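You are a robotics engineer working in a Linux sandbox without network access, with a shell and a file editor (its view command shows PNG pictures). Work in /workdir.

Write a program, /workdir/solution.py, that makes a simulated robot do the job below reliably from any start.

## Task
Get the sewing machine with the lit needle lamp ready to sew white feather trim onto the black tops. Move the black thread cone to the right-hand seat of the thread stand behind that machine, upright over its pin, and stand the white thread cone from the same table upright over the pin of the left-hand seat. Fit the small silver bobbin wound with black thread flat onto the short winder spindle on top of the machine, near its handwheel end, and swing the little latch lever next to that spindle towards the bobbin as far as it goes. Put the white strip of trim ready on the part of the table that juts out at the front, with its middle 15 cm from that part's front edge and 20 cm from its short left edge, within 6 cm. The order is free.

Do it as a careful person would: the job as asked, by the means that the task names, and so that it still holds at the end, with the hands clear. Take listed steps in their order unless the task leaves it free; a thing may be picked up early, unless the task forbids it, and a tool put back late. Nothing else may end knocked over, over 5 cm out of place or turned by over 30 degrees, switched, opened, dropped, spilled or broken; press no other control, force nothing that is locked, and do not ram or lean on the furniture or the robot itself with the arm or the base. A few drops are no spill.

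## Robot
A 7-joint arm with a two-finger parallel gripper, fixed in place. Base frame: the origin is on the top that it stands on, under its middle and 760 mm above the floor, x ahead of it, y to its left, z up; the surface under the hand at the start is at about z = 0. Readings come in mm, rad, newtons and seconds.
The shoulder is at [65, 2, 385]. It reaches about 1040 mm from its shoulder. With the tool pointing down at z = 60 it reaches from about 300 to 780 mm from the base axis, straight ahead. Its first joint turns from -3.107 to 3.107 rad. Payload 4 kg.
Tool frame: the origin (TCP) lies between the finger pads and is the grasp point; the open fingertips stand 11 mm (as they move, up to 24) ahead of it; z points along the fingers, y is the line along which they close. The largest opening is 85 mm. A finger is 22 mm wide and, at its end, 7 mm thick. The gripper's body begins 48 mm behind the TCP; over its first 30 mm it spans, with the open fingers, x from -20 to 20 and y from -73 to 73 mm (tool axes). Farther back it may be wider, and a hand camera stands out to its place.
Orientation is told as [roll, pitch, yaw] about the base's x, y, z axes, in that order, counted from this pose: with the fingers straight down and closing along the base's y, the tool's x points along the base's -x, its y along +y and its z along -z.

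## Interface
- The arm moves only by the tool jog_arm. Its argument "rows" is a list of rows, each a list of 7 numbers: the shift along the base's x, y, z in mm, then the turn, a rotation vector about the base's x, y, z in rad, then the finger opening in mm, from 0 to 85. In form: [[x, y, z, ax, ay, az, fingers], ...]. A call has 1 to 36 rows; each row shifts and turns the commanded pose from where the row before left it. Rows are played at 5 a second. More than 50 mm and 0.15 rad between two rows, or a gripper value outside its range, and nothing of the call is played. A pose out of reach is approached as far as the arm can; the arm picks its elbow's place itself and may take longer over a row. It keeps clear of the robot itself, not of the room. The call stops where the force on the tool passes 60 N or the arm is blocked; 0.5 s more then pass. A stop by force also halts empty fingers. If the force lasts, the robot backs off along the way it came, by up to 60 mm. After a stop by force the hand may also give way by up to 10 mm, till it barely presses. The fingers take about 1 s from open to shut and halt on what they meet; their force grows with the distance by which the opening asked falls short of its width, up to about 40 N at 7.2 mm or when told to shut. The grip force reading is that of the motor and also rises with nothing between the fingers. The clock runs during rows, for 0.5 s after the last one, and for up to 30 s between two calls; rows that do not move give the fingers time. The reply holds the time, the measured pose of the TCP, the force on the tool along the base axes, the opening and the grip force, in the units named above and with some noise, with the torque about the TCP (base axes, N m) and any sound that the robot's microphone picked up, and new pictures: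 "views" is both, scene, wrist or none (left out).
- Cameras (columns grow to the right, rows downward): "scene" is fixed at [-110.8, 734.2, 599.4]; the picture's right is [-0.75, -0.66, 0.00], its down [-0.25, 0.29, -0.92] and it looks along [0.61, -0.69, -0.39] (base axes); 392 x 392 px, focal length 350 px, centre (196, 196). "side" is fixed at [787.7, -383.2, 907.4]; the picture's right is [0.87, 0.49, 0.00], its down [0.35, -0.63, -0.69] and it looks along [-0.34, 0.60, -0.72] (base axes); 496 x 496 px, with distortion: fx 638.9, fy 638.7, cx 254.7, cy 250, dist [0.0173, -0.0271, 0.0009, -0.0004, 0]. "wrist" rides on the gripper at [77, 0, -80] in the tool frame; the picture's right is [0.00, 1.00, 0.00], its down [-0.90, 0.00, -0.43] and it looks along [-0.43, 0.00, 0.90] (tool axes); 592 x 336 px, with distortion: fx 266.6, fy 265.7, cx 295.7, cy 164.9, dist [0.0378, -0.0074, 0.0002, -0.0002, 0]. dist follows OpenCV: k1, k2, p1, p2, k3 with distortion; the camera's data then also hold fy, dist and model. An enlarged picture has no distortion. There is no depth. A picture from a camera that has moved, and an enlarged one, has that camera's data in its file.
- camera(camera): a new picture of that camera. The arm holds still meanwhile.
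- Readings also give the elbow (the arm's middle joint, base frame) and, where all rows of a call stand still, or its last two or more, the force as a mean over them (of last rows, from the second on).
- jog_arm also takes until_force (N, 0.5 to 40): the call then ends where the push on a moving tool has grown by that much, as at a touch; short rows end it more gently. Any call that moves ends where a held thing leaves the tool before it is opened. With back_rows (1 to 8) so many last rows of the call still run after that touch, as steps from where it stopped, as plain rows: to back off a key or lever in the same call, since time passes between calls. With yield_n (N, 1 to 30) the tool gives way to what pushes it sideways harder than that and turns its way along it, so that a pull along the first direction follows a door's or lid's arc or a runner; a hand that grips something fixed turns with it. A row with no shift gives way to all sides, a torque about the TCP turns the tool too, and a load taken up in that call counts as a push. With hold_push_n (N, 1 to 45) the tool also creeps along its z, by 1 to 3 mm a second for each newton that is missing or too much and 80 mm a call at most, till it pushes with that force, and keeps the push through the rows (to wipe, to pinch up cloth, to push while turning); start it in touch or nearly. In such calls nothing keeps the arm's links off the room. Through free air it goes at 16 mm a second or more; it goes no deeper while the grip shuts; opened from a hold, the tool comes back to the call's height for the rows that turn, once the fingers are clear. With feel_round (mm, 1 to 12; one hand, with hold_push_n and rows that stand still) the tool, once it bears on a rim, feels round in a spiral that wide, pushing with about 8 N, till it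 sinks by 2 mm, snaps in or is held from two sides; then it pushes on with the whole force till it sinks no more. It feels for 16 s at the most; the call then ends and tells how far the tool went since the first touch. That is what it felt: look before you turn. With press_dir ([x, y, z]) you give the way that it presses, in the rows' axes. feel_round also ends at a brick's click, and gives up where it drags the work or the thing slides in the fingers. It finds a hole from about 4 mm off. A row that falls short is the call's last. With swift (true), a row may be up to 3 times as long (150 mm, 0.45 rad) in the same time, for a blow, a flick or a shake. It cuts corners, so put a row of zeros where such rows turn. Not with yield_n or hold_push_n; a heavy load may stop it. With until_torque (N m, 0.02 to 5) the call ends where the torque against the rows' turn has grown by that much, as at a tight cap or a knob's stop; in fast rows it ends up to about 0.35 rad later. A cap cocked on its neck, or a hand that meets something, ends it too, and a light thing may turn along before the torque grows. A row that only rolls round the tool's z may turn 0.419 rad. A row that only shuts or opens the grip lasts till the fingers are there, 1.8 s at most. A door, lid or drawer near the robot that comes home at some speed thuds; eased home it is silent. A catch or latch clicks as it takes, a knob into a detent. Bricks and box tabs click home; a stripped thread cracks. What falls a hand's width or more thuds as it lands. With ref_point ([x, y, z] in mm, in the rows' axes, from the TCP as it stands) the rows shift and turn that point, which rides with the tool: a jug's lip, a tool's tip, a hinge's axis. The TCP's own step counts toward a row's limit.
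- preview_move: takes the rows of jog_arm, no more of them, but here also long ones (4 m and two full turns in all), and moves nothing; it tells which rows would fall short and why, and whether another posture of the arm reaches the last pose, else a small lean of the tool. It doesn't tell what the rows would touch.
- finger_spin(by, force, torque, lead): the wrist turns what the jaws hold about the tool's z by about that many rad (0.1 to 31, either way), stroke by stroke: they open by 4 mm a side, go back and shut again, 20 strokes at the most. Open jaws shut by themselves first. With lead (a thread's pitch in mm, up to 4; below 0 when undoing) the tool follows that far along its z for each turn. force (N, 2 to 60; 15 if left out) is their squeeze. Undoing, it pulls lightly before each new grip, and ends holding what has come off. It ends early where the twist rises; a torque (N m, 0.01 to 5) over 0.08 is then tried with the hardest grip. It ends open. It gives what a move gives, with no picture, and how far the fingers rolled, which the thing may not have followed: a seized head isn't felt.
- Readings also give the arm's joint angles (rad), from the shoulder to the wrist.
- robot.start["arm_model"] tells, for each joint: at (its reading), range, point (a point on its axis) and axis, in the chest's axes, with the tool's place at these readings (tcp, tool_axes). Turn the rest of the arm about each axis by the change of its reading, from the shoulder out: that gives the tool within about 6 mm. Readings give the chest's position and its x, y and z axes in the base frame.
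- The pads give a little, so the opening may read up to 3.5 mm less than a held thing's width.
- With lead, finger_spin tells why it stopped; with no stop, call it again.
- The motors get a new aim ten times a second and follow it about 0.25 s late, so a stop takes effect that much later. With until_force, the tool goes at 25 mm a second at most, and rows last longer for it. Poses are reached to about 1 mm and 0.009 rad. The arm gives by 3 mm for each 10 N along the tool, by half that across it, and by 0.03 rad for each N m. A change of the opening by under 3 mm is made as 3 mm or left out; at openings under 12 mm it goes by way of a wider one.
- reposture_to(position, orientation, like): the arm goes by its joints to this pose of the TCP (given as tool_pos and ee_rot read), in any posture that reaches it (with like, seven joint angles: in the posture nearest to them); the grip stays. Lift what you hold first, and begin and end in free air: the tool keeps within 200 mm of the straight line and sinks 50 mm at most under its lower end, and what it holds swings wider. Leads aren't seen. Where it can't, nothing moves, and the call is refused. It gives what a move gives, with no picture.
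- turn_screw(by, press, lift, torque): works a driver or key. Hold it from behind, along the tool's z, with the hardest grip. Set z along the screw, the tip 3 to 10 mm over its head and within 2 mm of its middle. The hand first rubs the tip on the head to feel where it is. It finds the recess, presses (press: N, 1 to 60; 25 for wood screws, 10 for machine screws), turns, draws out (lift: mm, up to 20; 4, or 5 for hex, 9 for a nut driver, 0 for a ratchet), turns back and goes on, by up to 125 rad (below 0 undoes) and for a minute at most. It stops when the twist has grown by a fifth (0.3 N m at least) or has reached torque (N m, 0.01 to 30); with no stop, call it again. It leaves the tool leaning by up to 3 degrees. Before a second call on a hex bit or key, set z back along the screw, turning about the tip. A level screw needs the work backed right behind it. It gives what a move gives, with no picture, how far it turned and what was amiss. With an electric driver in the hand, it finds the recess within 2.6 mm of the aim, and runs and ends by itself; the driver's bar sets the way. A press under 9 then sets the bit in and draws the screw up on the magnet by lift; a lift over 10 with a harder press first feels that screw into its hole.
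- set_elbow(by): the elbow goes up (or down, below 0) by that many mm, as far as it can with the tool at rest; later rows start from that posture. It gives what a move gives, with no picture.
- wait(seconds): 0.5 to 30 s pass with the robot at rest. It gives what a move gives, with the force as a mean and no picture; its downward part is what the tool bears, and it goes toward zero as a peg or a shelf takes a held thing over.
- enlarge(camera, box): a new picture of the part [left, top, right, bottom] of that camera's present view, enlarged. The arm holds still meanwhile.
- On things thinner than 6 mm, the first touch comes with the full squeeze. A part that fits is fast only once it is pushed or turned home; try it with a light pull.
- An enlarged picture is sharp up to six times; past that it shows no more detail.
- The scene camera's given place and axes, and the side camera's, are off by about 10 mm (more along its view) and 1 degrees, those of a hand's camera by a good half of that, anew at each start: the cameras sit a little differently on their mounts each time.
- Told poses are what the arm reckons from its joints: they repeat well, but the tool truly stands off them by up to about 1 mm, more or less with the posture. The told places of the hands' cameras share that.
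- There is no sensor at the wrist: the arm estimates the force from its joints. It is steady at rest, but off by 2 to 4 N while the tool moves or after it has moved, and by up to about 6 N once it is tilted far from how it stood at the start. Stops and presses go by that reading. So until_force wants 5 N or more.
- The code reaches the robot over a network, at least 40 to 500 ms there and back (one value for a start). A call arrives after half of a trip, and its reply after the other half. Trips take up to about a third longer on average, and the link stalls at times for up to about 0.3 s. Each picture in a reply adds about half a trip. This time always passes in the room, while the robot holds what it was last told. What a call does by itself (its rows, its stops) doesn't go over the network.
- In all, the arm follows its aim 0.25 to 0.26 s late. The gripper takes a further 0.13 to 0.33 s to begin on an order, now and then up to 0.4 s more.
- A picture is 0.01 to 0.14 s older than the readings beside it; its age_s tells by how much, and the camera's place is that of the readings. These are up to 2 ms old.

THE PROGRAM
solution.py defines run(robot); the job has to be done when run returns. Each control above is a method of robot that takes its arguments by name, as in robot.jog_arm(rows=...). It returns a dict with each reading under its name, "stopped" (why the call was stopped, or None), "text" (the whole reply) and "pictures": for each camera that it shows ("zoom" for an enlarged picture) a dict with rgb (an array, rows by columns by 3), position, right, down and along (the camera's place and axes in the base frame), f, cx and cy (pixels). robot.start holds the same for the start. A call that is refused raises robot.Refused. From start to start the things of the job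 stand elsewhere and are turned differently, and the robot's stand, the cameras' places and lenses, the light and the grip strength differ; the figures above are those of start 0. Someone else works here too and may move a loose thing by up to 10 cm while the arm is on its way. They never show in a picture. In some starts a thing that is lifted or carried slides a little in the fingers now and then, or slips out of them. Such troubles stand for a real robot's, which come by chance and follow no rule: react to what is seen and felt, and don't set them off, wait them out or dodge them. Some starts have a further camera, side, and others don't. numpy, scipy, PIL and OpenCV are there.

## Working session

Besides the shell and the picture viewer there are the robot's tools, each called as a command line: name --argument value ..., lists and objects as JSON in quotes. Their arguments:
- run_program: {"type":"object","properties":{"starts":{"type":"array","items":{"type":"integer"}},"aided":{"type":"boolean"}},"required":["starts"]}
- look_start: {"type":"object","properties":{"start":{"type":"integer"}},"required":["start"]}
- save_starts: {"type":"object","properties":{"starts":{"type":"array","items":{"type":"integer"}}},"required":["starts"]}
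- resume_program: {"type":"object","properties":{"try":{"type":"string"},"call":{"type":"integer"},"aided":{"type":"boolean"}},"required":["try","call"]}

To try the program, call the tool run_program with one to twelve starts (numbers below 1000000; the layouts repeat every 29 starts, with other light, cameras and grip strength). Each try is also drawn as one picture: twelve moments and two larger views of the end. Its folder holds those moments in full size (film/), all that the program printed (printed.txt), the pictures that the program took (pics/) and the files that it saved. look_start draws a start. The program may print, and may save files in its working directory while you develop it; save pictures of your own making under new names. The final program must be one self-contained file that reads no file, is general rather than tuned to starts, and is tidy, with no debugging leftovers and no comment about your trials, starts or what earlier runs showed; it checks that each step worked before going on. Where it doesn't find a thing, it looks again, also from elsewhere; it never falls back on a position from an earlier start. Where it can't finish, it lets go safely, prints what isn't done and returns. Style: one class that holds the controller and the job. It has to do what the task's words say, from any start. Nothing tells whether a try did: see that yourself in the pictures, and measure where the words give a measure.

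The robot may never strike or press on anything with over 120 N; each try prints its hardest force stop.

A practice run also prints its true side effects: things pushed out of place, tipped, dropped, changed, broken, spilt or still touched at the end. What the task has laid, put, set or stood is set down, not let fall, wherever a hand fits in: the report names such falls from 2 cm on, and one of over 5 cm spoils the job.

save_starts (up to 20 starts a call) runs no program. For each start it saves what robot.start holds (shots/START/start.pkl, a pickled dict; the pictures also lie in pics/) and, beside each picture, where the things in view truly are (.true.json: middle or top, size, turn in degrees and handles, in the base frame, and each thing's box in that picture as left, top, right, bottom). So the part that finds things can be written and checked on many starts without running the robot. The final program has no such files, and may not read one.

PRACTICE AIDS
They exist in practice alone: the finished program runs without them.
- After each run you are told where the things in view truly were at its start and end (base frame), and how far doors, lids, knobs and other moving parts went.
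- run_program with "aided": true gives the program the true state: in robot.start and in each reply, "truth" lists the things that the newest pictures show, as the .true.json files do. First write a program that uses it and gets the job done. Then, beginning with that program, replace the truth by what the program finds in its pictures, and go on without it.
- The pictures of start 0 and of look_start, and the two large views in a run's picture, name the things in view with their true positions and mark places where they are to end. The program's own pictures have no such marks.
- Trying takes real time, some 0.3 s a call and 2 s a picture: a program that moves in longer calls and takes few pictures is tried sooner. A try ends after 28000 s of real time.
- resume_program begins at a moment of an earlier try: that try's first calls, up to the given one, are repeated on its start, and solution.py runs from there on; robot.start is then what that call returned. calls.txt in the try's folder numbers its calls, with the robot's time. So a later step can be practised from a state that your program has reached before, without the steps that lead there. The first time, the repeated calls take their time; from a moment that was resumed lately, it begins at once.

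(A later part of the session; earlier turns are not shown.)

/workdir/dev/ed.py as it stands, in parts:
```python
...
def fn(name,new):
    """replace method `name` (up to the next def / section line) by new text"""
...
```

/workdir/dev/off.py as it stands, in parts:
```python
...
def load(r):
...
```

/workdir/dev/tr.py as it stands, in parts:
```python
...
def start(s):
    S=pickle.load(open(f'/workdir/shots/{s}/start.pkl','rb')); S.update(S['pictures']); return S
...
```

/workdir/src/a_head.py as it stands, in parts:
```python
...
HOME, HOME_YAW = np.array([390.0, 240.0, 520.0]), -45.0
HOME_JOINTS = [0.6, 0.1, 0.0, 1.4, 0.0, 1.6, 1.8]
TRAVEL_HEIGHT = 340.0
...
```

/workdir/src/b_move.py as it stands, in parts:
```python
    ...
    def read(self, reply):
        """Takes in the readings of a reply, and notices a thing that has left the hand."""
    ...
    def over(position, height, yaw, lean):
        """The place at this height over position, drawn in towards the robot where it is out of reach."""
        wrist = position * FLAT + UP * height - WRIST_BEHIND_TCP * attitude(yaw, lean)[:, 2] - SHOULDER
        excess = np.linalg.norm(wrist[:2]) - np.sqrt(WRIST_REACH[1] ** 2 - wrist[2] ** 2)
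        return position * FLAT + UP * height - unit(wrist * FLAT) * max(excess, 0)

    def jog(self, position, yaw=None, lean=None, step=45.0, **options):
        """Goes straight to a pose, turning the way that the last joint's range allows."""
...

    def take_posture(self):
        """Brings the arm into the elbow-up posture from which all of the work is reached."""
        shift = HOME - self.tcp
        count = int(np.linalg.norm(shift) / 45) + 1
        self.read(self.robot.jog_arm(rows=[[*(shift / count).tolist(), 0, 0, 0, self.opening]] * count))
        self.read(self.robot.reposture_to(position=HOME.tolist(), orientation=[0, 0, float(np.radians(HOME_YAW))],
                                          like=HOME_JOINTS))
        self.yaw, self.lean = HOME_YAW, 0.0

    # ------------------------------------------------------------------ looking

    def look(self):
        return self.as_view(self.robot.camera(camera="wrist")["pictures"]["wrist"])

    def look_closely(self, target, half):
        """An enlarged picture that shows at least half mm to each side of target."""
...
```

```bash
cd /workdir && cat src/e_job.py src/z_run.py
```

```text
    # ------------------------------------------------------------------ the workplace

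    def find_table(self):
        for shift, yaw in (((0, 0, 0), HOME_YAW), ((40, 90, 30), HOME_YAW), ((-60, 60, 30), HOME_YAW - 30),
                           ((60, -60, 30), HOME_YAW + 20)):
            table = self.table_in(self.look_from(HOME + shift, yaw, -20))
            if table:
                self.facing, self.corner = table
                self.back = heading(self.facing)
                self.left = np.cross(UP, self.back)
                return True
        return False

    def find_winder(self):
        """Finds the bright disc in its dark ring on top of the machine."""
        for from_left, from_front in ((290, 340), (230, 300), (350, 300)):
            views = self.look_from_each([self.on_table(from_left + shift, from_front + shift / 2, 450)
                                         for shift in (-55, 55)], (-3, 10, 20))
            if len(views) < 2:
                continue
            for score, guess in self.sweep_for_rings(views, self.on_table(from_left - 90, from_front + 20), 240, 1.2,
                                                     np.arange(150.0, 320.0, 6.0), (WINDER_RADIUS, 15), 2):
                if score > 0.45 and self.calibrate_on_winder(guess):
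                    return True
        return False

    def calibrate_on_winder(self, guess):
        """Looks at the winder from all round; that gives both its place and the camera's true place on the hand."""
        self.mount, self.winder = np.zeros(6), guess
        sightings = []
        for turn, lean, distance, above in WINDER_VIEWS:
            yaw = yaw_of(guess) + turn
            position = self.viewpoint(self.winder, yaw, lean, distance, above)
            if not self.in_reach(position, yaw, lean):
                continue
            self.move(position, yaw, lean)
            view = self.look_closely(self.winder, 32)
            centre, radius, share = self.fit_circle(view, self.winder, WINDER_RADIUS, 14, outward=-1, contrast=0.1)
            if share > 0.5:
                span = np.linalg.norm(centre - self.lens_pose(view)[0]) * WINDER_RADIUS / radius
                sightings.append((view, self.project(view, centre), span))
                miss = self.adjust_mount(sightings)
            elif not sightings:
                return False
        return len(sightings) >= 4 and miss < 2.0

    def adjust_mount(self, sightings):
        """Fits the mount and the winder's place to (view, pixel, distance) sightings; gives the worst miss."""
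        def misses(values):
            terms = [0.4 * values[:6] / MOUNT_SPREAD]
            for view, pixel, span in sightings:
                origin, along = self.ray(view, pixel, values[:6])
                offset = values[6:] - origin
                terms += [offset - along * (offset @ along), [0.1 * (offset @ along - span)]]
            return np.concatenate(terms)

        fit = least_squares(misses, np.append(self.mount, self.winder), x_scale="jac", loss="soft_l1", f_scale=0.6)
        self.mount, self.winder = fit.x[:6], fit.x[6:]
        return np.linalg.norm(fit.fun[6:].reshape(-1, 4), axis=1).max()

    def look_at_stand(self, shifts=(-110, -210)):
        """Wide views of what stands behind the machine's handwheel end."""
        return self.look_from_each([self.winder + self.left * shift + self.back * 80 + UP * 260 for shift in shifts],
                                   (32, 40))

    def seat_in(self, views, guess):
        """The middle of an empty seat's top near guess, or None."""
        fits = [(view, self.fit_circle(view, guess, SEAT_RADIUS, 12, contrast=0.02)) for view in views]
        sightings = [(view, self.project(view, centre)) for view, (centre, _, share) in fits if share > 0.65]
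        if len(sightings) < 2:
            return None
        seat, miss = self.triangulate(sightings)
        return seat if miss < 3 and np.linalg.norm(seat - guess) < 25 else None

    def find_seats(self):
        """Finds the thread stand's two seats: raised discs side by side, empty or with a cone on them."""
        for shifts in ((-110, -210), (-50, -150), (-170, -270)):
            views = self.look_at_stand(shifts)
            rings = self.sweep_for_rings(views, self.winder + self.back * 220 + self.left * np.mean(shifts), 260, 2.5,
                                         np.arange(150.0, 380.0, 6.0), (SEAT_RADIUS,), 2)
            cones = [cone for cone in self.cones_in(views) if cone.tube[2] > 2 * TUBE_HEIGHT]
            self.last_seen.update({cone.colour: cone.tube for cone in cones})
            seats = [cone.tube - UP * TUBE_HEIGHT for cone in cones] + [ring for score, ring in rings if score > 0.55]
            for pair in itertools.combinations(seats, 2):
                apart = np.abs(np.array([UP, self.back, self.left]) @ (pair[0] - pair[1]))
                if apart[0] < 20 and apart[1] < 70 and 2 * SEAT_RADIUS < apart[2] < 260:
                    self.seats = dict(zip(("right", "left"), sorted(pair, key=lambda seat: seat @ self.left)))
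                    return True
        return False

    def table_spots(self, first=None):
        """Places to search on the table, beginning with the one given."""
        spots = [self.on_table(*spot) for spot in ((280, 140), (470, 200), (110, 150), (-20, 250))]
        return spots if first is None else [first * FLAT] + spots

    # ------------------------------------------------------------------ the cones

    def look_at_cone(self, tube, colour):
        """Looks at a cone from the front with the hand held as it is for gripping it; gives its tube, or None."""
        self.opening = CONE_OPENING
        views = [self.look_from(self.viewpoint(tube, self.facing, CONE_LEAN, 200, 0, aside), self.facing, CONE_LEAN)
                 for aside in (-11, 11)]
        return min(self.upright_cones_in(views, colour), key=lambda other: np.linalg.norm(other - tube), default=None)

    def find_cone(self, colour):
        """The tube of the upright cone of this colour, as seen from close by. A cone that has fallen is stood up."""
        def guesses():
            if colour in self.last_seen:
                yield self.last_seen[colour]
            for spot in self.table_spots(self.last_seen.get(colour)):
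                views = self.look_down_on(spot)
                yield from (tube for tube in self.upright_cones_in(views, colour) if self.is_open(tube, 60))
                lying = self.find_lying_cone(views)
                if lying:
                    self.last_seen[colour] = self.free_place(views) + UP * TUBE_HEIGHT
                    self.stand_up(*lying, self.last_seen[colour] * FLAT)
                    yield self.last_seen[colour]
            yield from (tube for tube in self.upright_cones_in(self.look_at_stand(), colour)
                        if tube[2] > 2 * TUBE_HEIGHT)

        for guess in guesses():
            tube = self.look_at_cone(guess, colour)
            if tube is not None:
                self.last_seen[colour] = tube
                return tube
        raise RuntimeError("it is not to be seen")

    def find_lying_cone(self, views):
        """Looks straight down on the tube ends that these views show; gives a lying cone's middle and yaw, or None."""
        lying = None
        for _, spot in [end for view in views for end in self.tube_ends_in(view)][:3]:
            for _ in range(2):
                for view in self.look_down_on(lying[0] if lying else spot, shifts=(0,)):
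                    lying = self.lying_cone_in(view) or lying
            if lying:
                break
        return lying

    def free_place(self, views):
        """A place in front of the machine that these views show free."""
        spots = [spot for view in views for spot in self.dark_spots_in(view, BOBBIN_HEIGHT)]
        return max((self.on_table(from_left, 150) for from_left in (230, 150, 310)),
                   key=lambda place: min([70] + [level_distance(place, spot) for spot in spots]))

    def stand_up(self, middle, yaw, place):
        """Grips a lying cone across its body, tips it upright in the air and sets it on its foot at place."""
        grip = middle - heading(yaw) * (CONE_GRIP_HEIGHT - CONE_HEIGHT / 2)
        yaw, lean = self.first_in_reach([grip, grip + UP * 70], [(yaw + turn, lean) for turn in (0, 13, -13, 26, -26)
                                                                 for lean in (22, 14, 7, 0)])
        self.opening = WIDE_OPEN
        self.travel(grip + UP * 70, yaw, lean)
        if self.touch(grip, force=10, step=5):
            raise RuntimeError("the fingers met something on the way down")
        self.grasp(42, 68)
        self.move(grip + UP * 70, step=25)
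        self.move(place + UP * CONE_CLEARANCE, lean=0, step=25)
        self.move(place + UP * CONE_CLEARANCE, self.facing - 180)
        self.move(place + UP * CONE_CLEARANCE, lean=max(lean - LYING_CONE_TILT, -86))
        if not self.touch(place + UP * CONE_HEIGHT / 2, step=4):
            raise RuntimeError("its foot did not come down on the table")
        self.release(WIDE_OPEN)
        self.move(self.tcp - self.axes[:, 2] * 60, step=15)
        self.move(self.tcp + UP * 120)
        self.move(place + UP * TRAVEL_HEIGHT, lean=0)

    def is_seated(self, tube, side):
        offset = tube - UP * TUBE_HEIGHT - self.seats[side]
        return np.linalg.norm(offset[:2]) < 14 and abs(offset[2]) < 8

    def measure_seat(self, side):
        """Looks at an empty seat with the hand held as it is for setting a cone down."""
        seat = self.seats[side]
        views = [self.look_from(seat + UP * 180 - self.back * 80 + self.left * shift, self.facing, 20)
                 for shift in (-45, 45)]
        if any(self.is_seated(cone.tube, side) for cone in self.cones_in(views)):
            raise RuntimeError(f"the {side} seat is not free")
        seat = self.seat_in(views, seat)
        if seat is not None:
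            self.seats[side] = seat
        self.seats_seen_free.add(side)

    def pick_cone(self, tube):
        """Grips an upright cone; gives the place of its foot."""
        foot = tube - UP * TUBE_HEIGHT
        self.move(foot + UP * CONE_CLEARANCE, self.facing, CONE_LEAN)
        view = self.look()
        if not any(level_distance(self.on_level(view, seen.pixel, tube[2]), tube) < 7 for seen in self.tubes_in(view)):
            raise RuntimeError("the cone is no longer where it was")
        if self.touch(foot + UP * CONE_GRIP_HEIGHT, force=8, step=5):
            raise RuntimeError("the fingers met something on the way down")
        self.grasp(45, 64)
        return foot

    def hang(self):
        """How far the held cone's foot is below the TCP: as it slides, the fingers close in on its taper."""
        return CONE_GRIP_HEIGHT + max(self.held - self.width, 0) / CONE_TAPER

    def seat_cone(self, colour, side):
        if colour in self.last_seen and self.is_seated(self.last_seen[colour], side):
            self.seats_seen_free.add(side)
        if side not in self.seats_seen_free:
            self.measure_seat(side)
        tube = self.find_cone(colour)
        if self.is_seated(tube, side):
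            return True
        foot, seat = self.pick_cone(tube), self.seats[side]
        clear = SEAT_PIN_HEIGHT + 25
        self.move(foot * FLAT + UP * (seat[2] + clear + CONE_GRIP_HEIGHT), step=30)
        if foot[2] > CONE_HEIGHT:
            self.move(self.tcp - self.back * POLE_DETOUR)
        for spot in (seat - self.back * POLE_DETOUR, seat):
            self.move(spot + UP * (clear + self.hang()))
        for miss in (0, -9 * self.back, 9 * self.back, 9 * self.left, -9 * self.left):
            self.move(seat + miss + UP * (SEAT_PIN_HEIGHT + 12 + self.hang()))
            if self.touch(seat + miss + UP * (self.hang() - 15), step=4) and self.tcp[2] - self.hang() < seat[2] + 9:
                break
            self.move(self.tcp * FLAT + UP * (seat[2] + clear + self.hang()))
        else:
            self.move(self.tcp - self.back * POLE_DETOUR)
            raise RuntimeError("it does not go over the pin")
        self.release(CONE_OPENING - 4)
        self.last_seen[colour] = seat + UP * TUBE_HEIGHT
        self.move(self.tcp * FLAT + UP * (seat[2] + CONE_CLEARANCE), step=25)
        tube = self.look_at_cone(self.last_seen[colour], colour)
        return tube is not None and self.is_seated(tube, side)

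    # ------------------------------------------------------------------ the bobbin and its latch

    def look_for_bobbin(self, guess):
        """What an enlarged picture shows at guess: a flat bobbin, a bobbin on its edge, both or neither."""
        view = self.look_closely(guess, 30)
        return self.bobbin_in(view, guess, 12), self.bobbin_edge_in(view, guess)

    def find_bobbin(self):
        """The bobbin as seen from straight above: its place, and the way of its axle if it stands on its edge."""
        self.opening = WIDE_OPEN
        for spot in self.table_spots(self.last_seen.get("bobbin")):
            guesses = [guess for view in self.look_down_on(spot, shifts=(0,))
                       for guess in self.dark_spots_in(view, BOBBIN_HEIGHT)[:5] if any(self.look_for_bobbin(guess))]
            for guess in guesses:
                self.look_down_on(guess, shifts=(0,))
                flat, on_edge = self.look_for_bobbin(guess)
                if flat or on_edge:
                    self.last_seen["bobbin"] = guess
                    return on_edge or (flat.top, None)
        raise RuntimeError("it is not to be seen")

    def find_flat_bobbin(self):
        """The middle of the bobbin's top face, once it lies flat where the hand can stand upright over it."""
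        for _ in range(3):
            spot, axle = self.find_bobbin()
            if axle is not None:
                self.lay_bobbin_out(spot, yaw_of(axle), 50)
            elif not self.is_open(spot, -65):
                self.lay_bobbin_out(spot, self.facing, 0)
            else:
                return spot
        raise RuntimeError("it does not lie flat on the open table")

    def grip_bobbin(self, spot):
        """Lowers the fingers to both sides of the bobbin at spot and grips it by its rim."""
        height = BOBBIN_GRIP_HEIGHT + (self.lean - BOBBIN_LEAN) / 10
        low = self.tips_at(spot * FLAT + UP * height, self.yaw, self.lean)
        for _ in range(2):
            if self.touch(low, force=8, step=4) and self.tcp[2] > low[2] + 3:
                raise RuntimeError("the fingers met something on the way down")
        self.grasp(17, 24)

    def pick_bobbin(self, top):
        """Picks the flat bobbin up after two closer looks; gives the middle of its underside in the tool's axes."""
        yaw, lean = self.facing, BOBBIN_LEAN
        self.opening = BOBBIN_OPENING
        for clearance in (60, 18):
            self.travel(self.tips_at(top * FLAT + UP * clearance, yaw, lean), yaw, lean)
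            bobbin = self.bobbin_in(self.look_closely(top, 24), top, 12)
            if not bobbin:
                raise RuntimeError("it is no longer where it was")
            self.last_seen["bobbin"] = top = bobbin.top
        self.move(self.tips_at(top * FLAT + UP * 16, yaw, lean))
        self.grip_bobbin(top)
        return self.axes.T @ (top * FLAT - self.tcp)

    def lay_bobbin_out(self, spot, yaw, tilt):
        """Takes the bobbin from spot, tilts it by so much and lays it down on the open middle of the table."""
        place = self.on_table(290, 140)
        yaw = self.facing + wrapped(yaw - self.facing, 180)
        yaw, lean = self.first_in_reach([spot, spot + UP * 150], itertools.product((yaw, yaw - 180), (STEEP_LEAN, 12)))
        self.opening = BOBBIN_OPENING
        self.travel(spot - attitude(yaw, lean)[:, 2] * 170, yaw, lean)
        self.grip_bobbin(spot + heading(yaw) * 4)
        self.last_seen["bobbin"] = place
        self.move(self.tcp + UP * 10, step=10)
        self.move(self.tips_at(place + UP * 22, yaw, lean), step=20)
        self.move(self.tips_at(place + UP * 22, self.facing, lean - tilt), self.facing, lean - tilt)
        self.touch(self.tcp - UP * 22, step=2)
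        self.release(BOBBIN_OPENING)
        self.move(self.tcp + UP * 40)

    def bobbin_in_hand(self, grip):
        """Looks at the held bobbin; gives the middle of its underside in the tool's axes."""
        guess = self.tcp + self.axes @ grip + UP * BOBBIN_HEIGHT
        bobbin = self.bobbin_in(self.look_closely(guess, 16), guess, 7)
        return self.axes.T @ (bobbin.by_size - UP * BOBBIN_HEIGHT - self.tcp) if bobbin else grip

    def bobbin_is_fitted(self):
        """Whether a bobbin's flange shows flat round the spindle, at its height over the winder's disc."""
        yaw, lean = self.facing, BOBBIN_LEAN + 4
        top = self.winder + UP * BOBBIN_HEIGHT
        self.travel(self.viewpoint(top, yaw, lean, 160), yaw, lean)
        centre, radius, share = self.fit_circle(self.look_closely(top, 24), top, BOBBIN_RADIUS, 3, contrast=0.01)
        return share > 0.5 and level_distance(centre, top) < 2.5 and abs(radius - BOBBIN_RADIUS) < 0.5

    def fit_bobbin(self):
        if self.last_seen.get("bobbin") is self.winder and self.bobbin_is_fitted():
            return True
        grip = self.pick_bobbin(self.find_flat_bobbin())
        self.move(self.tcp + UP * 25, step=10)
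        grip = self.bobbin_in_hand(grip)
        self.move(self.on_table(290, 200, self.tcp[2]), step=25)
        self.move(self.tcp * FLAT + UP * (self.winder[2] + 70), step=25)
        self.move(self.winder + UP * (SPINDLE_HEIGHT + 20) - self.axes @ grip, step=25)
        grip = self.bobbin_in_hand(grip)

        def height():
            return (self.tcp + self.axes @ grip - self.winder)[2]

        for miss in (0, 3 * self.back, -3 * self.back, 3 * self.left, -3 * self.left):
            self.move(self.winder + miss + UP * (SPINDLE_HEIGHT + 7) - self.axes @ grip)
            self.touch(self.winder + miss - UP * 6 - self.axes @ grip, step=2)
            if height() > SPINDLE_HEIGHT / 2:
                self.read(self.robot.jog_arm(rows=[[0] * 7] * 5, hold_push_n=8, feel_round=3, press_dir=[0, 0, -1]))
            if height() < SPINDLE_HEIGHT / 2:
                break
            self.move(self.tcp + UP * 10)
            grip = self.bobbin_in_hand(grip)
        else:
            raise RuntimeError("it does not go onto the spindle")
        self.release(2 * BOBBIN_RADIUS + 7)
        self.last_seen["bobbin"] = self.winder
        self.move(self.tcp + UP * 50)
        return self.bobbin_is_fitted()

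    def find_latch(self):
        self.opening = WIDE_OPEN
        for turn, lean in ((-200, -11), (-135, -14), (-250, -14)):
            yaw = yaw_of(self.winder) + turn
            position = self.viewpoint(self.winder, yaw, lean, 200, 25.5 + lean)
            if self.in_reach(position, yaw, lean):
                self.travel(position, yaw, lean)
                latch = self.latch_in(self.look_closely(self.winder, 55))
                if latch:
                    return latch
        raise RuntimeError("it is not to be seen")

    def swing_latch(self):
        end, way = self.find_latch()
        if self.latch_at_rest is None:
            self.latch_at_rest = yaw_of(way)
        push = np.cross(UP, way) * np.sign(np.cross(UP, way) @ (self.winder - end))
        yaw, lean = yaw_of(push) + 3, BOBBIN_LEAN
        start = (end - way * 7 - push * 22) * FLAT + UP * (self.winder[2] + 28)
        self.fingers(0)
        self.travel(start + UP * 45, yaw, lean)
        if self.touch(start, force=8):
            raise RuntimeError("the fingers met something beside the latch")
        stopped = self.touch(start + push * 40 - way * 5, force=self.latch_force, step=1.5)
        self.latch_force = min(self.latch_force + 8, 40)
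        self.jog(start)
        self.move(start + UP * 50)
        return stopped and abs(wrapped(yaw_of(self.find_latch()[1]) - self.latch_at_rest)) > 16

    # ------------------------------------------------------------------ the trim

    def find_trim(self):
        self.opening = WIDE_OPEN
        for spot in self.table_spots(self.last_seen.get("trim", self.on_table(400, 150))):
            strips = [strip for strip in map(self.trim_in, self.look_down_on(spot, shifts=(-40, 40))) if strip]
            if strips:
                strip = max(strips, key=lambda strip: strip.length)
                self.last_seen["trim"] = strip.middle
                return strip
        raise RuntimeError("it is not to be seen")

    def pinch_trim(self, strip):
        """Pinches a fold up in the strip's middle, the fingers closing along it and leaning towards the robot."""
        across = heading(strip.yaw + 90)
        yaw = yaw_of(-across * np.sign(across @ strip.middle))
        lean = next((lean for lean in (10, 16, 22, 28, 34, 0, -12)
                     if self.in_reach(self.tips_at(strip.middle, yaw, lean), yaw, lean - 4)), 22)
        self.travel(self.tips_at(strip.middle + UP * 150, yaw, lean), yaw, lean)
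        self.move(self.tips_at(strip.middle + UP * 45, yaw, lean))
        seen = self.trim_in(self.look())
        if not seen or level_distance(seen.middle, strip.middle) > 40:
            raise RuntimeError("it is no longer where it was")
        self.fingers(TRIM_OPENING)
        self.move(self.tips_at(seen.middle + UP * 18, yaw, lean))
        if not self.touch(self.tips_at(seen.middle - UP * 5, yaw, lean), step=2):
            raise RuntimeError("the fingers did not come down on it")
        self.brush((TRIM_OPENING, 20, 10, 0, 0))
        self.grasp(0.8, 15)

    def lay_trim(self):
        """Draws the trim over the table to its place, and turns it to lie along the front edge."""
        goal, halfway = self.on_table(*TRIM_PLACE), self.on_table(TRIM_PLACE[0] + 100, TRIM_PLACE[1])
        strip = self.find_trim()
        if level_distance(strip.middle, goal) < TRIM_TOLERANCE:
            return True
        self.pinch_trim(strip)
        self.move(self.tcp + UP * 8)
        height = UP * (self.tcp + self.axes[:, 2] * self.tip_length())[2]
        self.move(self.tcp + unit(halfway - strip.middle) * 60 - self.back * 20, step=15)
        self.move(self.tips_at(halfway + height, self.yaw, 0), lean=0, step=15)
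        self.move(self.tips_at(goal + height, self.facing, 0), self.facing, step=15)
        self.touch(self.tcp - UP * 20, step=2)
        self.held = None
        self.brush((0, 15, 30, 45, 45))
        self.last_seen["trim"] = goal
        self.move(self.tcp + UP * 60)
        return level_distance(self.find_trim().middle, goal) < TRIM_TOLERANCE

    # ------------------------------------------------------------------ the whole job

    def clear_hand(self):
        """Takes what the hand still holds back the way it came and sets it down; opens the hand and lifts it away."""
        if self.held is not None:
            self.held = None
            for pose in self.trail[:0:-1]:
                self.jog(*pose, step=25)
            self.touch(self.trail[0][0] - UP * 15)
        self.yaw, self.lean = self.angles[0], -self.angles[1]
        self.fingers(min(self.width + 12, WIDE_OPEN))
        self.jog(self.tcp + UP * 80, step=25)
        self.fingers(WIDE_OPEN)

    def attempt(self, name, step, tries=5):
        """Runs a step until it reports success; each new try begins with an empty hand and a fresh look."""
        for _ in range(tries):
            try:
                if abs(self.joints[2]) > 0.9 or abs(self.joints[4]) > 1.6:
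                    self.take_posture()
                if step():
                    return True
                print(f"{name}: not yet as it should be")
            except (RuntimeError, ValueError, self.robot.Refused) as trouble:
                print(f"{name}: {trouble}")
                self.clear_hand()
        return False

    def run(self):
        self.take_posture()
        for name, step in (("the table", self.find_table), ("the winder", self.find_winder),
                           ("the table's corner", self.find_table), ("the thread stand", self.find_seats)):
            if not self.attempt(f"finding {name}", step, 2):
                print(f"Nothing is done: {name} was not found.")
                return
        steps = (("the black cone", lambda: self.seat_cone("black", "right")),
                 ("the white cone", lambda: self.seat_cone("white", "left")),
                 ("the bobbin", self.fit_bobbin), ("the latch", self.swing_latch), ("the trim", self.lay_trim))
        undone = [name for name, step in steps if not self.attempt(name, step)]
        print("Not done: " + ", ".join(undone) + "." if undone else "The machine is ready.")


def run(robot):
    Job(robot).run()
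```

```bash
cd /workdir && python - <<'E'
import pickle,glob,numpy as np
np.set_printoptions(suppress=True,precision=2,linewidth=200)
for n in range(40):
    s=pickle.load(open(f'shots/{n}/start.pkl','rb'))
    print(n, np.array(s['tool_pos']), np.degrees(s['ee_rot']).round(), np.array(s['joint angles']), np.array(s['elbow']))
print([ (j['range']) for j in s['arm_model']['joints']] if 'joints' in s['arm_model'] else s['arm_model'])
E
cat dev/kin.py
```

```text
0 [375.   30.3 576.9] [ 0. -0.  0.] [ 2.05 -0.45  1.23  1.31  0.46  1.95  2.48] [ 149.9 -152.8  766. ]
1 [376.4  11.1 550.9] [ 0. -0.  0.] [ 1.98 -0.51  1.18  1.41  0.5   1.9   2.46] [ 149.1 -180.1  754.8]
2 [390.2 214.2 490.2] [0. 0. 0.] [ 0.27  0.21 -0.4   1.36  0.08  1.58  2.48] [144.9  17.  797.2]
3 [ 450.7 -114.7  490.2] [0. 0. 0.] [ 0.3   0.26  0.8   1.35 -0.18  1.6  -2.66] [168.9  26.2 790.1]
4 [387.1 234.7 555.1] [ 0. -0.  0.] [ 0.5   0.24 -0.17  1.11  0.04  1.8   2.48] [148.1  41.9 794. ]
5 [374.4  36.  544.2] [0. 0. 0.] [ 2.02 -0.47  1.21  1.43  0.46  1.86  2.44] [ 150.1 -164.1  762. ]
6 [366.5  85.6 554. ] [0. 0. 0.] [ 2.1  -0.36  1.31  1.39  0.36  1.83  2.43] [ 140.9 -117.9  781.1]
7 [227.2 300.3 560.8] [0. 0. 0.] [ 1.15  0.08  0.1   1.28 -0.01  1.78  2.09] [ 78.9  29.9 804. ]
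8 [134.8 351.9 490.5] [0. 0. 0.] [ 1.35  0.11 -0.01  1.48 -0.    1.56  1.78] [ 75.   41.9 802.9]
9 [156.9 342.  490.1] [0. 0. 0.] [ 1.29  0.1  -0.01  1.49  0.    1.56  1.85] [ 77.2  38.  804. ]
10 [376.1  15.3 547.2] [ 0. -0.  0.] [ 1.93 -0.45  1.23  1.42  0.44  1.85  2.54] [ 130.8 -161.   767. ]
11 [363.5  98.9 489.9] [ 0. -0.  0.] [ 2.14 -0.44  1.28  1.61  0.42  1.66  2.29] [ 161.9 -141.   768.1]
12 [350.3 138.9 562.8] [-0.  0. -0.] [0.49 0.03 0.05 1.32 0.   1.79 2.7 ] [ 75.    2.  805.2]
13 [299.6 227.3 538.5] [0. 0. 0.] [ 0.84  0.04  0.09  1.39 -0.    1.71  2.39] [ 76.    9.9 804.9]
14 [340.7 159.6 573.7] [ 0. -0.  0.] [ 0.57  0.04  0.06  1.28 -0.    1.82  2.63] [ 78.    5.1 805.1]
15 [457.2  50.9 489.6] [0. 0. 0.] [ 2.34 -0.56  1.55  1.39  0.57  1.74  2.46] [ 220.  -149.1  744.1]
16 [250. 281. 490.] [ 0.  0. -0.] [ 0.96  0.06 -0.01  1.53  0.    1.55  2.17] [ 78.9  18.1 805. ]
17 [267.3 264.7 489.9] [0. 0. 0.] [0.9  0.05 0.   1.54 0.   1.55 2.24] [ 78.1  14.1 805. ]
18 [402.  223.5 490.3] [0. 0. 0.] [ 0.32  0.25 -0.35  1.32  0.08  1.59  2.48] [156.9  26.2 793.1]
19 [235.1 293.6 514.1] [0. 0. 0.] [ 1.02  0.07 -0.01  1.44  0.    1.63  2.11] [ 79.2  21.2 805. ]
20 [360.1 110.2 513.9] [-0. -0.  0.] [ 2.11 -0.33  1.33  1.53  0.33  1.69  2.4 ] [ 134.8 -107.   785. ]
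21 [346.9 145.3 614.8] [0. 0. 0.] [ 0.34  0.08 -0.14  1.1   0.01  1.96  2.66] [ 91.8   5.2 804.1]
22 [363.6  95.6 489.8] [-0. -0.  0.] [ 2.13 -0.45  1.27  1.61  0.43  1.67  2.29] [ 162.  -143.   766.9]
23 [382.6 254.9 490.1] [ 0. -0.  0.] [ 0.61  0.23 -0.08  1.32  0.02  1.59  2.46] [142.9  51.  794.1]
24 [254.  277.7 522.5] [0. 0. 0.] [ 0.95  0.06 -0.01  1.42 -0.    1.66  2.19] [ 79.1  18.  805.1]
25 [361.7 103.4 562. ] [0. 0. 0.] [ 2.18 -0.35  1.33  1.36  0.36  1.85  2.38] [ 148.  -109.   782.2]
26 [ 347.1 -144.2  552.8] [0. 0. 0.] [-0.12  0.02  0.36  1.37 -0.01  1.75 -2.66] [ 70.1  -6.9 805.1]
27 [376.7   4.3 557.5] [ 0. -0. -0.] [ 1.98 -0.51  1.18  1.38  0.5   1.93  2.48] [ 147.9 -180.9  754.1]
28 [412.7 202.1 520.9] [0. 0. 0.] [ 0.2   0.26 -0.45  1.22  0.11  1.69  2.52] [163.1  14.7 793.1]
29 [246.1 284.5 574.8] [0. 0. 0.] [ 1.06  0.08  0.09  1.23 -0.01  1.83  2.16] [ 82.   27.8 804.1]
30 [ 348.5 -141.1  536.8] [ 0. -0. -0.] [-0.28  0.02  0.18  1.42 -0.    1.7  -2.68] [ 67.1  -7.9 806.2]
31 [376.7  -3.6 558.9] [ 0. -0.  0.] [ 1.85 -0.4   1.27  1.38  0.4   1.86  2.66] [ 113.9 -149.1  775. ]
32 [372.7 -55.4 489.8] [-0.  0.  0.] [-2.16 -0.5  -1.25  1.56 -0.48  1.73 -2.27] [167.1 177.9 751. ]
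33 [158.4 340.6 558.3] [-0.  0.  0.] [ 1.36  0.11  0.09  1.25 -0.01  1.78  1.87] [ 74.9  45.2 802.9]
34 [386.8 248.7 525.9] [0. 0. 0.] [ 0.55  0.24 -0.13  1.2   0.03  1.7   2.47] [147.9  48.  793.9]
35 [283.8 334.3 489.7] [-0.  0. -0.] [ 1.09  0.21  0.15  1.35 -0.03  1.58  2.19] [106.1  75.8 795.9]
36 [335.  171.4 570.4] [0. 0. 0.] [ 0.6   0.04  0.05  1.29 -0.    1.81  2.59] [ 77.9   5.8 804.9]
37 [367.   85.  533.1] [ 0. -0.  0.] [ 2.08 -0.38  1.29  1.47  0.38  1.77  2.4 ] [ 143.  -127.1  776.9]
38 [351.9 295.8 489.9] [0. 0. 0.] [ 0.82  0.24  0.05  1.31 -0.01  1.59  2.37] [132.8  70.8 793. ]
39 [340.6 309.2 532.1] [0. 0. 0.] [ 0.87  0.26  0.07  1.16 -0.02  1.73  2.33] [133.   79.1 792.1]
{'at': [0.87476, 0.25569, 0.06475, 1.15663, -0.01658, 1.72945, 2.32722], 'range': [[-3.05433, 3.05433], [-2.19911, 2.19911], [-3.05433, 3.05433], [0.03491, 2.53073], [-3.05433, 3.05433], [-2.04204, 2.04204], [-3.05433, 3.05433]], 'point': [[60.0, 0.0, -128.3], [64.1, -3.4, 0.0], [103.1, 33.3, 203.6], [132.6, 78.5, 407.0], [269.2, 232.6, 439.9], [340.8, 308.8, 456.7], [340.7, 309.0, 289.2]], 'axis': [[0.0, 0.0, 1.0], [-0.7674, 0.6412, 0.0], [-0.1621, -0.194, -0.9675], [-0.7257, 0.6878, -0.0164], [-0.6774, -0.7184, -0.1584], [-0.7276, 0.686, 0.0001], [-0.0002, -0.0003, 1.0]], 'slides': [False, False, False, False, False, False, False], 'tcp': [340.7, 309.0, 147.2], 'tool_axes': [[-1.0, -0.0004, -0.0002], [-0.0004, 1.0, 0.0003], [0.0002, 0.0003, -1.0]]}
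import pickle,numpy as np
from scipy.spatial.transform import Rotation as Ro
from scipy.optimize import least_squares
m=pickle.load(open('/workdir/shots/0/start.pkl','rb'))['arm_model']
AT=np.array(m['at']); PT=np.array(m['point'])+[0,0,384.8]; AX=np.array(m['axis']); AX/=np.linalg.norm(AX,axis=1)[:,None]
T0=np.array(m['tcp'])+[0,0,384.8]; R0=np.array(m['tool_axes']).T; RG=np.array(m['range'])
def fk(q):
    R=np.eye(3); t=np.zeros(3)
    for a,p,d in zip(AX,PT,q-AT):
        r=Ro.from_rotvec(a*d).as_matrix(); t=t+R@(p-r@p); R=R@r
    return R@T0+t,R@R0
def ik(p,R,q0=None):
    az=np.arctan2(p[1],p[0]-60)
    if q0 is None:
        yaw=np.arctan2(-R[1,0],-R[0,0]); q0=np.array([az,0.3,0,1.3,0,1.4,(yaw-az)%(2*np.pi)-np.pi])
    def f(x):
        q=np.insert(x,2,0); t,r=fk(q); return np.r_[(t-p)/300,Ro.from_matrix(r@R.T).as_rotvec()]
    s=least_squares(f,np.delete(q0,2)); return np.insert(s.x,2,0),np.linalg.norm(s.fun)
```

```bash
cd /workdir/dev && cat ed.py mk.sh dbg.py res.py && python - <<'E'
from ed import *
fn('take_posture','''    def take_posture(self):
        """Brings the arm into the elbow-up posture from which all of the work is reached."""
        if self.tcp[2] < TRAVEL_HEIGHT:
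            self.jog(self.over(self.tcp, TRAVEL_HEIGHT, self.yaw, self.lean))
        for shift, turn in (((0, 0, 0), 0), ((0, 80, -40), -90), ((60, 60, -60), -45)):
            self.jog(HOME + shift, HOME_YAW + turn, 0.0)
            try:
                self.read(self.robot.reposture_to(position=HOME.tolist(), like=HOME_JOINTS,
                                                  orientation=[0, 0, float(np.radians(HOME_YAW))]))
            except self.robot.Refused:
                self.read(self.robot.set_elbow(by=150))
            else:
                self.yaw = HOME_YAW
                return
''')
E
cd .. && grep -n "def take_posture" -A18 src/b_move.py
```

```text
import glob
def sub(old,new,count=1):
    hits=[f for f in sorted(glob.glob('/workdir/src/*.py')) if old in open(f).read()]
    assert len(hits)==1,(hits,old[:60]); s=open(hits[0]).read(); assert count!=1 or s.count(old)==1,(s.count(old),old[:60]); open(hits[0],'w').write(s.replace(old,new))
def fn(name,new):
    """replace method `name` (up to the next def / section line) by new text"""
    import re
    for f in sorted(glob.glob('/workdir/src/*.py')):
        s=open(f).read(); m=re.search(r'(    @staticmethod\n)?    def '+name+r'\(',s)
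        if m:
            n=re.search(r'\n    (def |@|# ---)',s[m.end():]); end=m.end()+n.start()+1 if n else len(s)
            open(f,'w').write(s[:m.start()]+(new.strip('\n')+'\n\n' if new.strip() else '')+s[end:]); return
    raise KeyError(name)
cd /workdir; cat src/[a-z]_*.py > solution.py; [ "$1" = d ] && cat dev/dbg.py >> solution.py; python -m py_compile solution.py && wc -l solution.py


# ---- development wrapper
import pickle, sys, traceback
class Dbg(Job):
    def __init__(s,robot):
        s.log=[]; s.lines=[]; s.truth=None; s.clock=0; s.ctx=''
        super().__init__(robot)
    def say(s,*a):
        s.lines.append(f'{s.clock:6.1f} '+' '.join(str(np.round(x,1)) if isinstance(x,(np.ndarray,float)) else str(x) for x in a))
    def read(s,reply):
        s.clock=reply.get('clock',0); s.reply=reply
        st=reply.get('stopped'); who=[f.name for f in traceback.extract_stack()[:-1] if f.name not in('jog','read','<module>','run','attempt','wrapped_')][-2:]
        tr=[(t['name'][:6],t['centre'],t.get('tilt')) for t in reply.get('truth') or [] if t['name'] in('thread cone','bobbin','feather trim') and np.linalg.norm(np.subtract(t['centre'],reply['tool_pos']))<140]
        s.say('  .',*who,reply['tool_pos'],'w',reply['gripper_width'],(st or '')[:70],reply.get('heard') or '',('F',np.round(reply['ft_force']).tolist()) if np.linalg.norm(reply['ft_force'])>7 else '',tr or '','q',' '.join('%.1f'%x for x in reply['joint angles']))
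        super().read(reply)
    def as_view(s,p):
        v=super().as_view(p); who=[f.name for f in traceback.extract_stack()[:-1] if f.name not in('look','look_from','<module>','run','attempt','wrapped_','look_closely','guesses')][-1]
        s.log.append(dict(tag=who,pic=dict(p),w=s.width,mount=s.mount.copy(),tcp=s.tcp,axes=s.axes,clock=s.clock,state={k:getattr(s,k,None) for k in('corner','back','left','facing','winder')}))
        s.say('PIC',len(s.log)-1,who); v.index=len(s.log)-1; return v
def _wrap(name):
    def wrapped_(s,*a,**k):
        r=getattr(Job,name)(s,*a,**k)
        def f(x):
            if isinstance(x,(list,tuple)): return [f(y) for y in x]
            if isinstance(x,SimpleNamespace): return {k:f(v) for k,v in vars(x).items()} if not hasattr(x,'rgb') else x.index
            return np.round(x,2).tolist() if isinstance(x,(np.ndarray,float)) else x
        s.say('=',name,f(r)); return r
    setattr(Dbg,name,wrapped_)
for _n in [n for n in vars(Job) if n.endswith('_in') and n not in('tubes_in',) or n in('sweep_for_rings','adjust_mount','bobbin_is_fitted','bobbin_in_hand')]: _wrap(_n)
def run(robot):
    J=Dbg(robot); t=__import__('time').process_time()
    try: J.run()
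    finally:
        J.say('mount',J.mount[:3],np.degrees(J.mount[3:]),'winder',J.winder,'seats',{k:np.round(v,1).tolist() for k,v in J.seats.items()})
        open('log.txt','w').write('\n'.join(J.lines)+'\n'); pickle.dump(J.log,open('log.pkl','wb'))
        print(J.lines[-1],'cpu',round(__import__('time').process_time()-t))
# dev: state restore for resumed runs
def restore(J,run,i=-1):
    L=pickle.load(open(f'/workdir/runs/{run}/log.pkl','rb')); e=L[i]
    for k,x in e['state'].items(): setattr(J,k,x)
    J.mount=e['mount']
class R:
    def __init__(s,r): s.r=r; s.start=r.camera(camera='wrist'); s.start={**r.start,**s.start}
    def __getattr__(s,k): return getattr(s.r,k)
def finish(J):
    open('log.txt','w').write('\n'.join(J.lines)+'\n'); pickle.dump(J.log,open('log.pkl','wb'))
135:    def take_posture(self):
136-        """Brings the arm into the elbow-up posture from which all of the work is reached."""
137-        if self.tcp[2] < TRAVEL_HEIGHT:
138-            self.jog(self.over(self.tcp, TRAVEL_HEIGHT, self.yaw, self.lean))
139-        for shift, turn in (((0, 0, 0), 0), ((0, 80, -40), -90), ((60, 60, -60), -45)):
140-            self.jog(HOME + shift, HOME_YAW + turn, 0.0)
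141-            try:
142-                self.read(self.robot.reposture_to(position=HOME.tolist(), like=HOME_JOINTS,
143-                                                  orientation=[0, 0, float(np.radians(HOME_YAW))]))
144-            except self.robot.Refused:
145-                self.read(self.robot.set_elbow(by=150))
146-            else:
147-                self.yaw = HOME_YAW
148-                return
149-
150-    # ------------------------------------------------------------------ looking
151-
152-    def look(self):
153-        return self.as_view(self.robot.camera(camera="wrist")["pictures"]["wrist"])
```

save_starts --starts '[40,42,43,44,45,46,47,48,49,50,51,52,53,54,55,56,57,58,59,60]'

```text
shots/40: start.pkl, pics/000_scene.true.json, pics/000_wrist.true.json, pics/000_side.true.json
shots/42: start.pkl, pics/000_scene.true.json, pics/000_wrist.true.json, pics/000_side.true.json
shots/43: start.pkl, pics/000_scene.true.json, pics/000_wrist.true.json, pics/000_side.true.json
shots/44: start.pkl, pics/000_scene.true.json, pics/000_wrist.true.json, pics/000_side.true.json
shots/45: start.pkl, pics/000_scene.true.json, pics/000_wrist.true.json, pics/000_side.true.json
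shots/46: start.pkl, pics/000_scene.true.json, pics/000_wrist.true.json, pics/000_side.true.json
shots/47: start.pkl, pics/000_scene.true.json, pics/000_wrist.true.json, pics/000_side.true.json
shots/48: start.pkl, pics/000_scene.true.json, pics/000_wrist.true.json, pics/000_side.true.json
shots/49: start.pkl, pics/000_scene.true.json, pics/000_wrist.true.json, pics/000_side.true.json
shots/50: start.pkl, pics/000_scene.true.json, pics/000_wrist.true.json, pics/000_side.true.json
shots/51: start.pkl, pics/000_scene.true.json, pics/000_wrist.true.json, pics/000_side.true.json
shots/52: start.pkl, pics/000_scene.true.json, pics/000_wrist.true.json, pics/000_side.true.json
shots/53: start.pkl, pics/000_scene.true.json, pics/000_wrist.true.json, pics/000_side.true.json
shots/54: start.pkl, pics/000_scene.true.json, pics/000_wrist.true.json, pics/000_side.true.json
shots/55: start.pkl, pics/000_scene.true.json, pics/000_wrist.true.json, pics/000_side.true.json
shots/56: start.pkl, pics/000_scene.true.json, pics/000_wrist.true.json, pics/000_side.true.json
shots/57: start.pkl, pics/000_scene.true.json, pics/000_wrist.true.json, pics/000_side.true.json
shots/58: start.pkl, pics/000_scene.true.json, pics/000_wrist.true.json, pics/000_side.true.json
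shots/59: start.pkl, pics/000_scene.true.json, pics/000_wrist.true.json, pics/000_side.true.json
shots/60: start.pkl, pics/000_scene.true.json, pics/000_wrist.true.json, pics/000_side.true.json
```

save_starts --starts '[61,62,63,64,65,66,67,68,69,70,71,72,73,74,75,76,77,78,79,80]'

```text
shots/61: start.pkl, pics/000_scene.true.json, pics/000_wrist.true.json, pics/000_side.true.json
shots/62: start.pkl, pics/000_scene.true.json, pics/000_wrist.true.json, pics/000_side.true.json
shots/63: start.pkl, pics/000_scene.true.json, pics/000_wrist.true.json, pics/000_side.true.json
shots/64: start.pkl, pics/000_scene.true.json, pics/000_wrist.true.json, pics/000_side.true.json
shots/65: start.pkl, pics/000_scene.true.json, pics/000_wrist.true.json, pics/000_side.true.json
shots/66: start.pkl, pics/000_scene.true.json, pics/000_wrist.true.json, pics/000_side.true.json
shots/67: start.pkl, pics/000_scene.true.json, pics/000_wrist.true.json, pics/000_side.true.json
shots/68: start.pkl, pics/000_scene.true.json, pics/000_wrist.true.json, pics/000_side.true.json
shots/69: start.pkl, pics/000_scene.true.json, pics/000_wrist.true.json, pics/000_side.true.json
shots/70: start.pkl, pics/000_scene.true.json, pics/000_wrist.true.json, pics/000_side.true.json
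shots/71: start.pkl, pics/000_scene.true.json, pics/000_wrist.true.json, pics/000_side.true.json
shots/72: start.pkl, pics/000_scene.true.json, pics/000_wrist.true.json, pics/000_side.true.json
shots/73: start.pkl, pics/000_scene.true.json, pics/000_wrist.true.json, pics/000_side.true.json
shots/74: start.pkl, pics/000_scene.true.json, pics/000_wrist.true.json, pics/000_side.true.json
shots/75: start.pkl, pics/000_scene.true.json, pics/000_wrist.true.json, pics/000_side.true.json
shots/76: start.pkl, pics/000_scene.true.json, pics/000_wrist.true.json, pics/000_side.true.json
shots/77: start.pkl, pics/000_scene.true.json, pics/000_wrist.true.json, pics/000_side.true.json
shots/78: start.pkl, pics/000_scene.true.json, pics/000_wrist.true.json, pics/000_side.true.json
shots/79: start.pkl, pics/000_scene.true.json, pics/000_wrist.true.json, pics/000_side.true.json
shots/80: start.pkl, pics/000_scene.true.json, pics/000_wrist.true.json, pics/000_side.true.json
```

```bash
cd /workdir && python - <<'E'
import pickle,glob,numpy as np,json
np.set_printoptions(suppress=True,precision=2,linewidth=200)
for n in range(40,81):
    if n==41: continue
    s=pickle.load(open(f'shots/{n}/start.pkl','rb'))
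    T={}
    for f in glob.glob(f'shots/{n}/pics/*.true.json'):
        d=json.load(open(f)); d=d if isinstance(d,list) else d.get('things',d)
        for t in d:
            if t['name'] in('bobbin','feather trim','thread cone'): T[(t['name'][:6],tuple(np.round(t['centre'][:2]).astype(int).tolist()))]=1
    print(n, np.array(s['tool_pos']).round(), np.array(s['joint angles']).round(1), sorted(T))
E
```

```text
40 [148. 346. 550.] [ 1.4  0.1  0.1  1.3 -0.   1.8  1.8] [('bobbin', (423, 399)), ('feathe', (247, 177)), ('thread', (326, 377)), ('thread', (760, 67))]
42 [364. 280. 535.] [ 0.8  0.2  0.   1.2 -0.   1.7  2.4] [('bobbin', (493, 391)), ('feathe', (247, 177)), ('thread', (407, 343)), ('thread', (760, 67))]
43 [380. 259. 491.] [ 0.6  0.2 -0.1  1.3  0.   1.6  2.4] [('bobbin', (387, 429)), ('feathe', (212, 141)), ('thread', (365, 288)), ('thread', (725, 32))]
44 [218. 307. 491.] [ 1.1  0.1 -0.   1.5  0.   1.6  2.1] [('bobbin', (427, 403)), ('feathe', (212, 141)), ('thread', (405, 301)), ('thread', (725, 32))]
45 [287. 244. 544.] [ 0.9  0.1  0.1  1.4 -0.   1.7  2.3] [('bobbin', (443, 361)), ('feathe', (212, 141)), ('thread', (386, 280)), ('thread', (725, 32))]
46 [232. 296. 490.] [ 1.   0.1 -0.   1.5  0.   1.6  2.1] [('bobbin', (374, 443)), ('feathe', (212, 141)), ('thread', (286, 385)), ('thread', (725, 32))]
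47 [375. -27. 519.] [-2.1 -0.6 -1.2  1.5 -0.5  1.9 -2.3] [('bobbin', (429, 432)), ('feathe', (248, 177)), ('thread', (344, 366)), ('thread', (760, 67))]
48 [ 361. -106.  552.] [-0.1  0.   0.2  1.4 -0.   1.8 -2.8] [('bobbin', (482, 371)), ('feathe', (212, 141)), ('thread', (371, 325)), ('thread', (725, 32))]
49 [394. 236. 490.] [ 0.4  0.2 -0.3  1.3  0.1  1.6  2.5] [('bobbin', (380, 430)), ('feathe', (212, 141)), ('thread', (421, 296)), ('thread', (725, 32))]
50 [372.  56. 490.] [-1.1  0.4 -1.7  1.6  0.4  1.6  2.5] [('bobbin', (467, 347)), ('feathe', (212, 141)), ('thread', (377, 285)), ('thread', (725, 32))]
51 [306. 324. 490.] [ 1.   0.2  0.1  1.3 -0.   1.6  2.3] [('bobbin', (456, 400)), ('feathe', (247, 177)), ('thread', (380, 307)), ('thread', (760, 67))]
52 [264. 267. 560.] [ 1.   0.1  0.1  1.3 -0.   1.8  2.2] [('bobbin', (478, 371)), ('feathe', (212, 141)), ('thread', (363, 332)), ('thread', (725, 32))]
53 [370.  67. 563.] [ 2.1 -0.4  1.3  1.4  0.4  1.9  2.4] [('bobbin', (387, 422)), ('feathe', (212, 141)), ('thread', (445, 289)), ('thread', (725, 32))]
54 [413. 159. 551.] [ 0.   0.2 -0.6  1.2  0.1  1.8  2.6] [('bobbin', (535, 352)), ('feathe', (247, 177)), ('thread', (431, 345)), ('thread', (760, 67))]
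55 [452. -85. 490.] [ 0.3  0.2  0.7  1.4 -0.2  1.6 -2.8] [('bobbin', (436, 336)), ('feathe', (212, 141)), ('thread', (389, 245)), ('thread', (725, 32))]
56 [384. 252. 522.] [ 0.6  0.2 -0.1  1.2  0.   1.7  2.5] [('bobbin', (457, 296)), ('feathe', (212, 141)), ('thread', (278, 376)), ('thread', (725, 32))]
57 [375. -28. 555.] [ 1.8 -0.5  1.2  1.4  0.5  1.9  2.6] [('bobbin', (477, 288)), ('feathe', (212, 141)), ('thread', (390, 242)), ('thread', (725, 32))]
58 [373. -47. 552.] [ 1.8 -0.5  1.2  1.4  0.5  1.9  2.7] [('bobbin', (371, 415)), ('feathe', (212, 141)), ('thread', (310, 304)), ('thread', (725, 32))]
59 [280. 252. 555.] [ 0.9  0.1  0.1  1.3 -0.   1.8  2.3] [('bobbin', (486, 301)), ('feathe', (212, 141)), ('thread', (320, 383)), ('thread', (725, 32))]
60 [369. -69. 550.] [ 0.   0.   0.2  1.4 -0.   1.7 -2.9] [('bobbin', (470, 345)), ('feathe', (212, 141)), ('thread', (335, 345)), ('thread', (725, 32))]
61 [274. 258. 579.] [ 0.9  0.1  0.1  1.2 -0.   1.8  2.3] [('bobbin', (531, 361)), ('feathe', (247, 177)), ('thread', (329, 369)), ('thread', (760, 67))]
62 [397. 232. 490.] [ 0.4  0.2 -0.3  1.3  0.1  1.6  2.5] [('bobbin', (432, 387)), ('feathe', (212, 141)), ('thread', (349, 339)), ('thread', (725, 32))]
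63 [224. 302. 559.] [ 1.2  0.1  0.1  1.3 -0.   1.8  2.1] [('bobbin', (367, 401)), ('feathe', (212, 141)), ('thread', (279, 371)), ('thread', (725, 32))]
64 [373.  48. 555.] [ 2.  -0.4  1.2  1.4  0.4  1.9  2.4] [('bobbin', (391, 453)), ('feathe', (247, 177)), ('thread', (334, 360)), ('thread', (760, 67))]
65 [377.  -3. 533.] [-2.  -0.5 -1.2  1.4 -0.5  1.9 -2.5] [('bobbin', (446, 318)), ('feathe', (212, 141)), ('thread', (361, 337)), ('thread', (725, 32))]
66 [391. 243. 491.] [ 0.5  0.2 -0.2  1.3  0.   1.6  2.5] [('bobbin', (394, 435)), ('feathe', (212, 141)), ('thread', (317, 397)), ('thread', (725, 32))]
67 [354. 294. 490.] [ 0.8  0.2  0.1  1.3 -0.   1.6  2.4] [('bobbin', (343, 401)), ('feathe', (212, 141)), ('thread', (372, 249)), ('thread', (725, 32))]
68 [250. 281. 490.] [ 1.   0.1 -0.   1.5  0.   1.6  2.2] [('bobbin', (448, 314)), ('feathe', (212, 141)), ('thread', (403, 269)), ('thread', (725, 32))]
69 [375. -29. 490.] [-2.1 -0.6 -1.2  1.6 -0.5  1.8 -2.3] [('bobbin', (423, 399)), ('feathe', (247, 177)), ('thread', (326, 377)), ('thread', (760, 67))]
70 [449.  80. 490.] [-0.5  0.4 -1.1  1.3  0.3  1.6  2.6] [('bobbin', (356, 363)), ('feathe', (177, 106)), ('thread', (242, 315)), ('thread', (689, -3))]
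71 [369. -74. 490.] [-2.2 -0.5 -1.3  1.6 -0.5  1.7 -2.2] [('bobbin', (493, 391)), ('feathe', (247, 177)), ('thread', (407, 343)), ('thread', (760, 67))]
72 [373. -54. 490.] [-2.2 -0.6 -1.2  1.6 -0.5  1.8 -2.2] [('bobbin', (387, 429)), ('feathe', (212, 141)), ('thread', (365, 289)), ('thread', (725, 32))]
73 [374. -37. 513.] [-2.1 -0.5 -1.2  1.5 -0.5  1.8 -2.3] [('bobbin', (427, 403)), ('feathe', (212, 141)), ('thread', (405, 301)), ('thread', (725, 32))]
74 [216. 308. 557.] [ 1.2  0.1  0.1  1.3 -0.   1.8  2.1] [('bobbin', (443, 361)), ('feathe', (212, 141)), ('thread', (386, 280)), ('thread', (725, 32))]
75 [422.  45. 490.] [-0.8  0.4 -1.4  1.4  0.4  1.6  2.6] [('bobbin', (374, 443)), ('feathe', (212, 141)), ('thread', (286, 385)), ('thread', (725, 32))]
76 [152. 344. 490.] [ 1.3  0.1 -0.   1.5  0.   1.6  1.8] [('bobbin', (429, 432)), ('feathe', (248, 177)), ('thread', (344, 366)), ('thread', (760, 67))]
77 [ 358. -119.  531.] [-0.2  0.   0.1  1.4  0.   1.7 -2.8] [('bobbin', (482, 371)), ('feathe', (212, 141)), ('thread', (370, 325)), ('thread', (725, 32))]
78 [ 441. -129.  490.] [ 0.3  0.2  0.8  1.4 -0.2  1.6 -2.6] [('bobbin', (380, 430)), ('feathe', (212, 141)), ('thread', (421, 296)), ('thread', (725, 32))]
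79 [ 401. -163.  490.] [ 0.   0.2  0.6  1.4 -0.1  1.6 -2.6] [('bobbin', (467, 347)), ('feathe', (212, 141)), ('thread', (377, 285)), ('thread', (725, 32))]
80 [237. 292. 567.] [ 1.1  0.1  0.1  1.3 -0.   1.8  2.1] [('bobbin', (456, 400)), ('feathe', (248, 177)), ('thread', (380, 307)), ('thread', (760, 67))]
```

```bash
cd /workdir && sh dev/mk.sh d
```

```text
1098 solution.py
```

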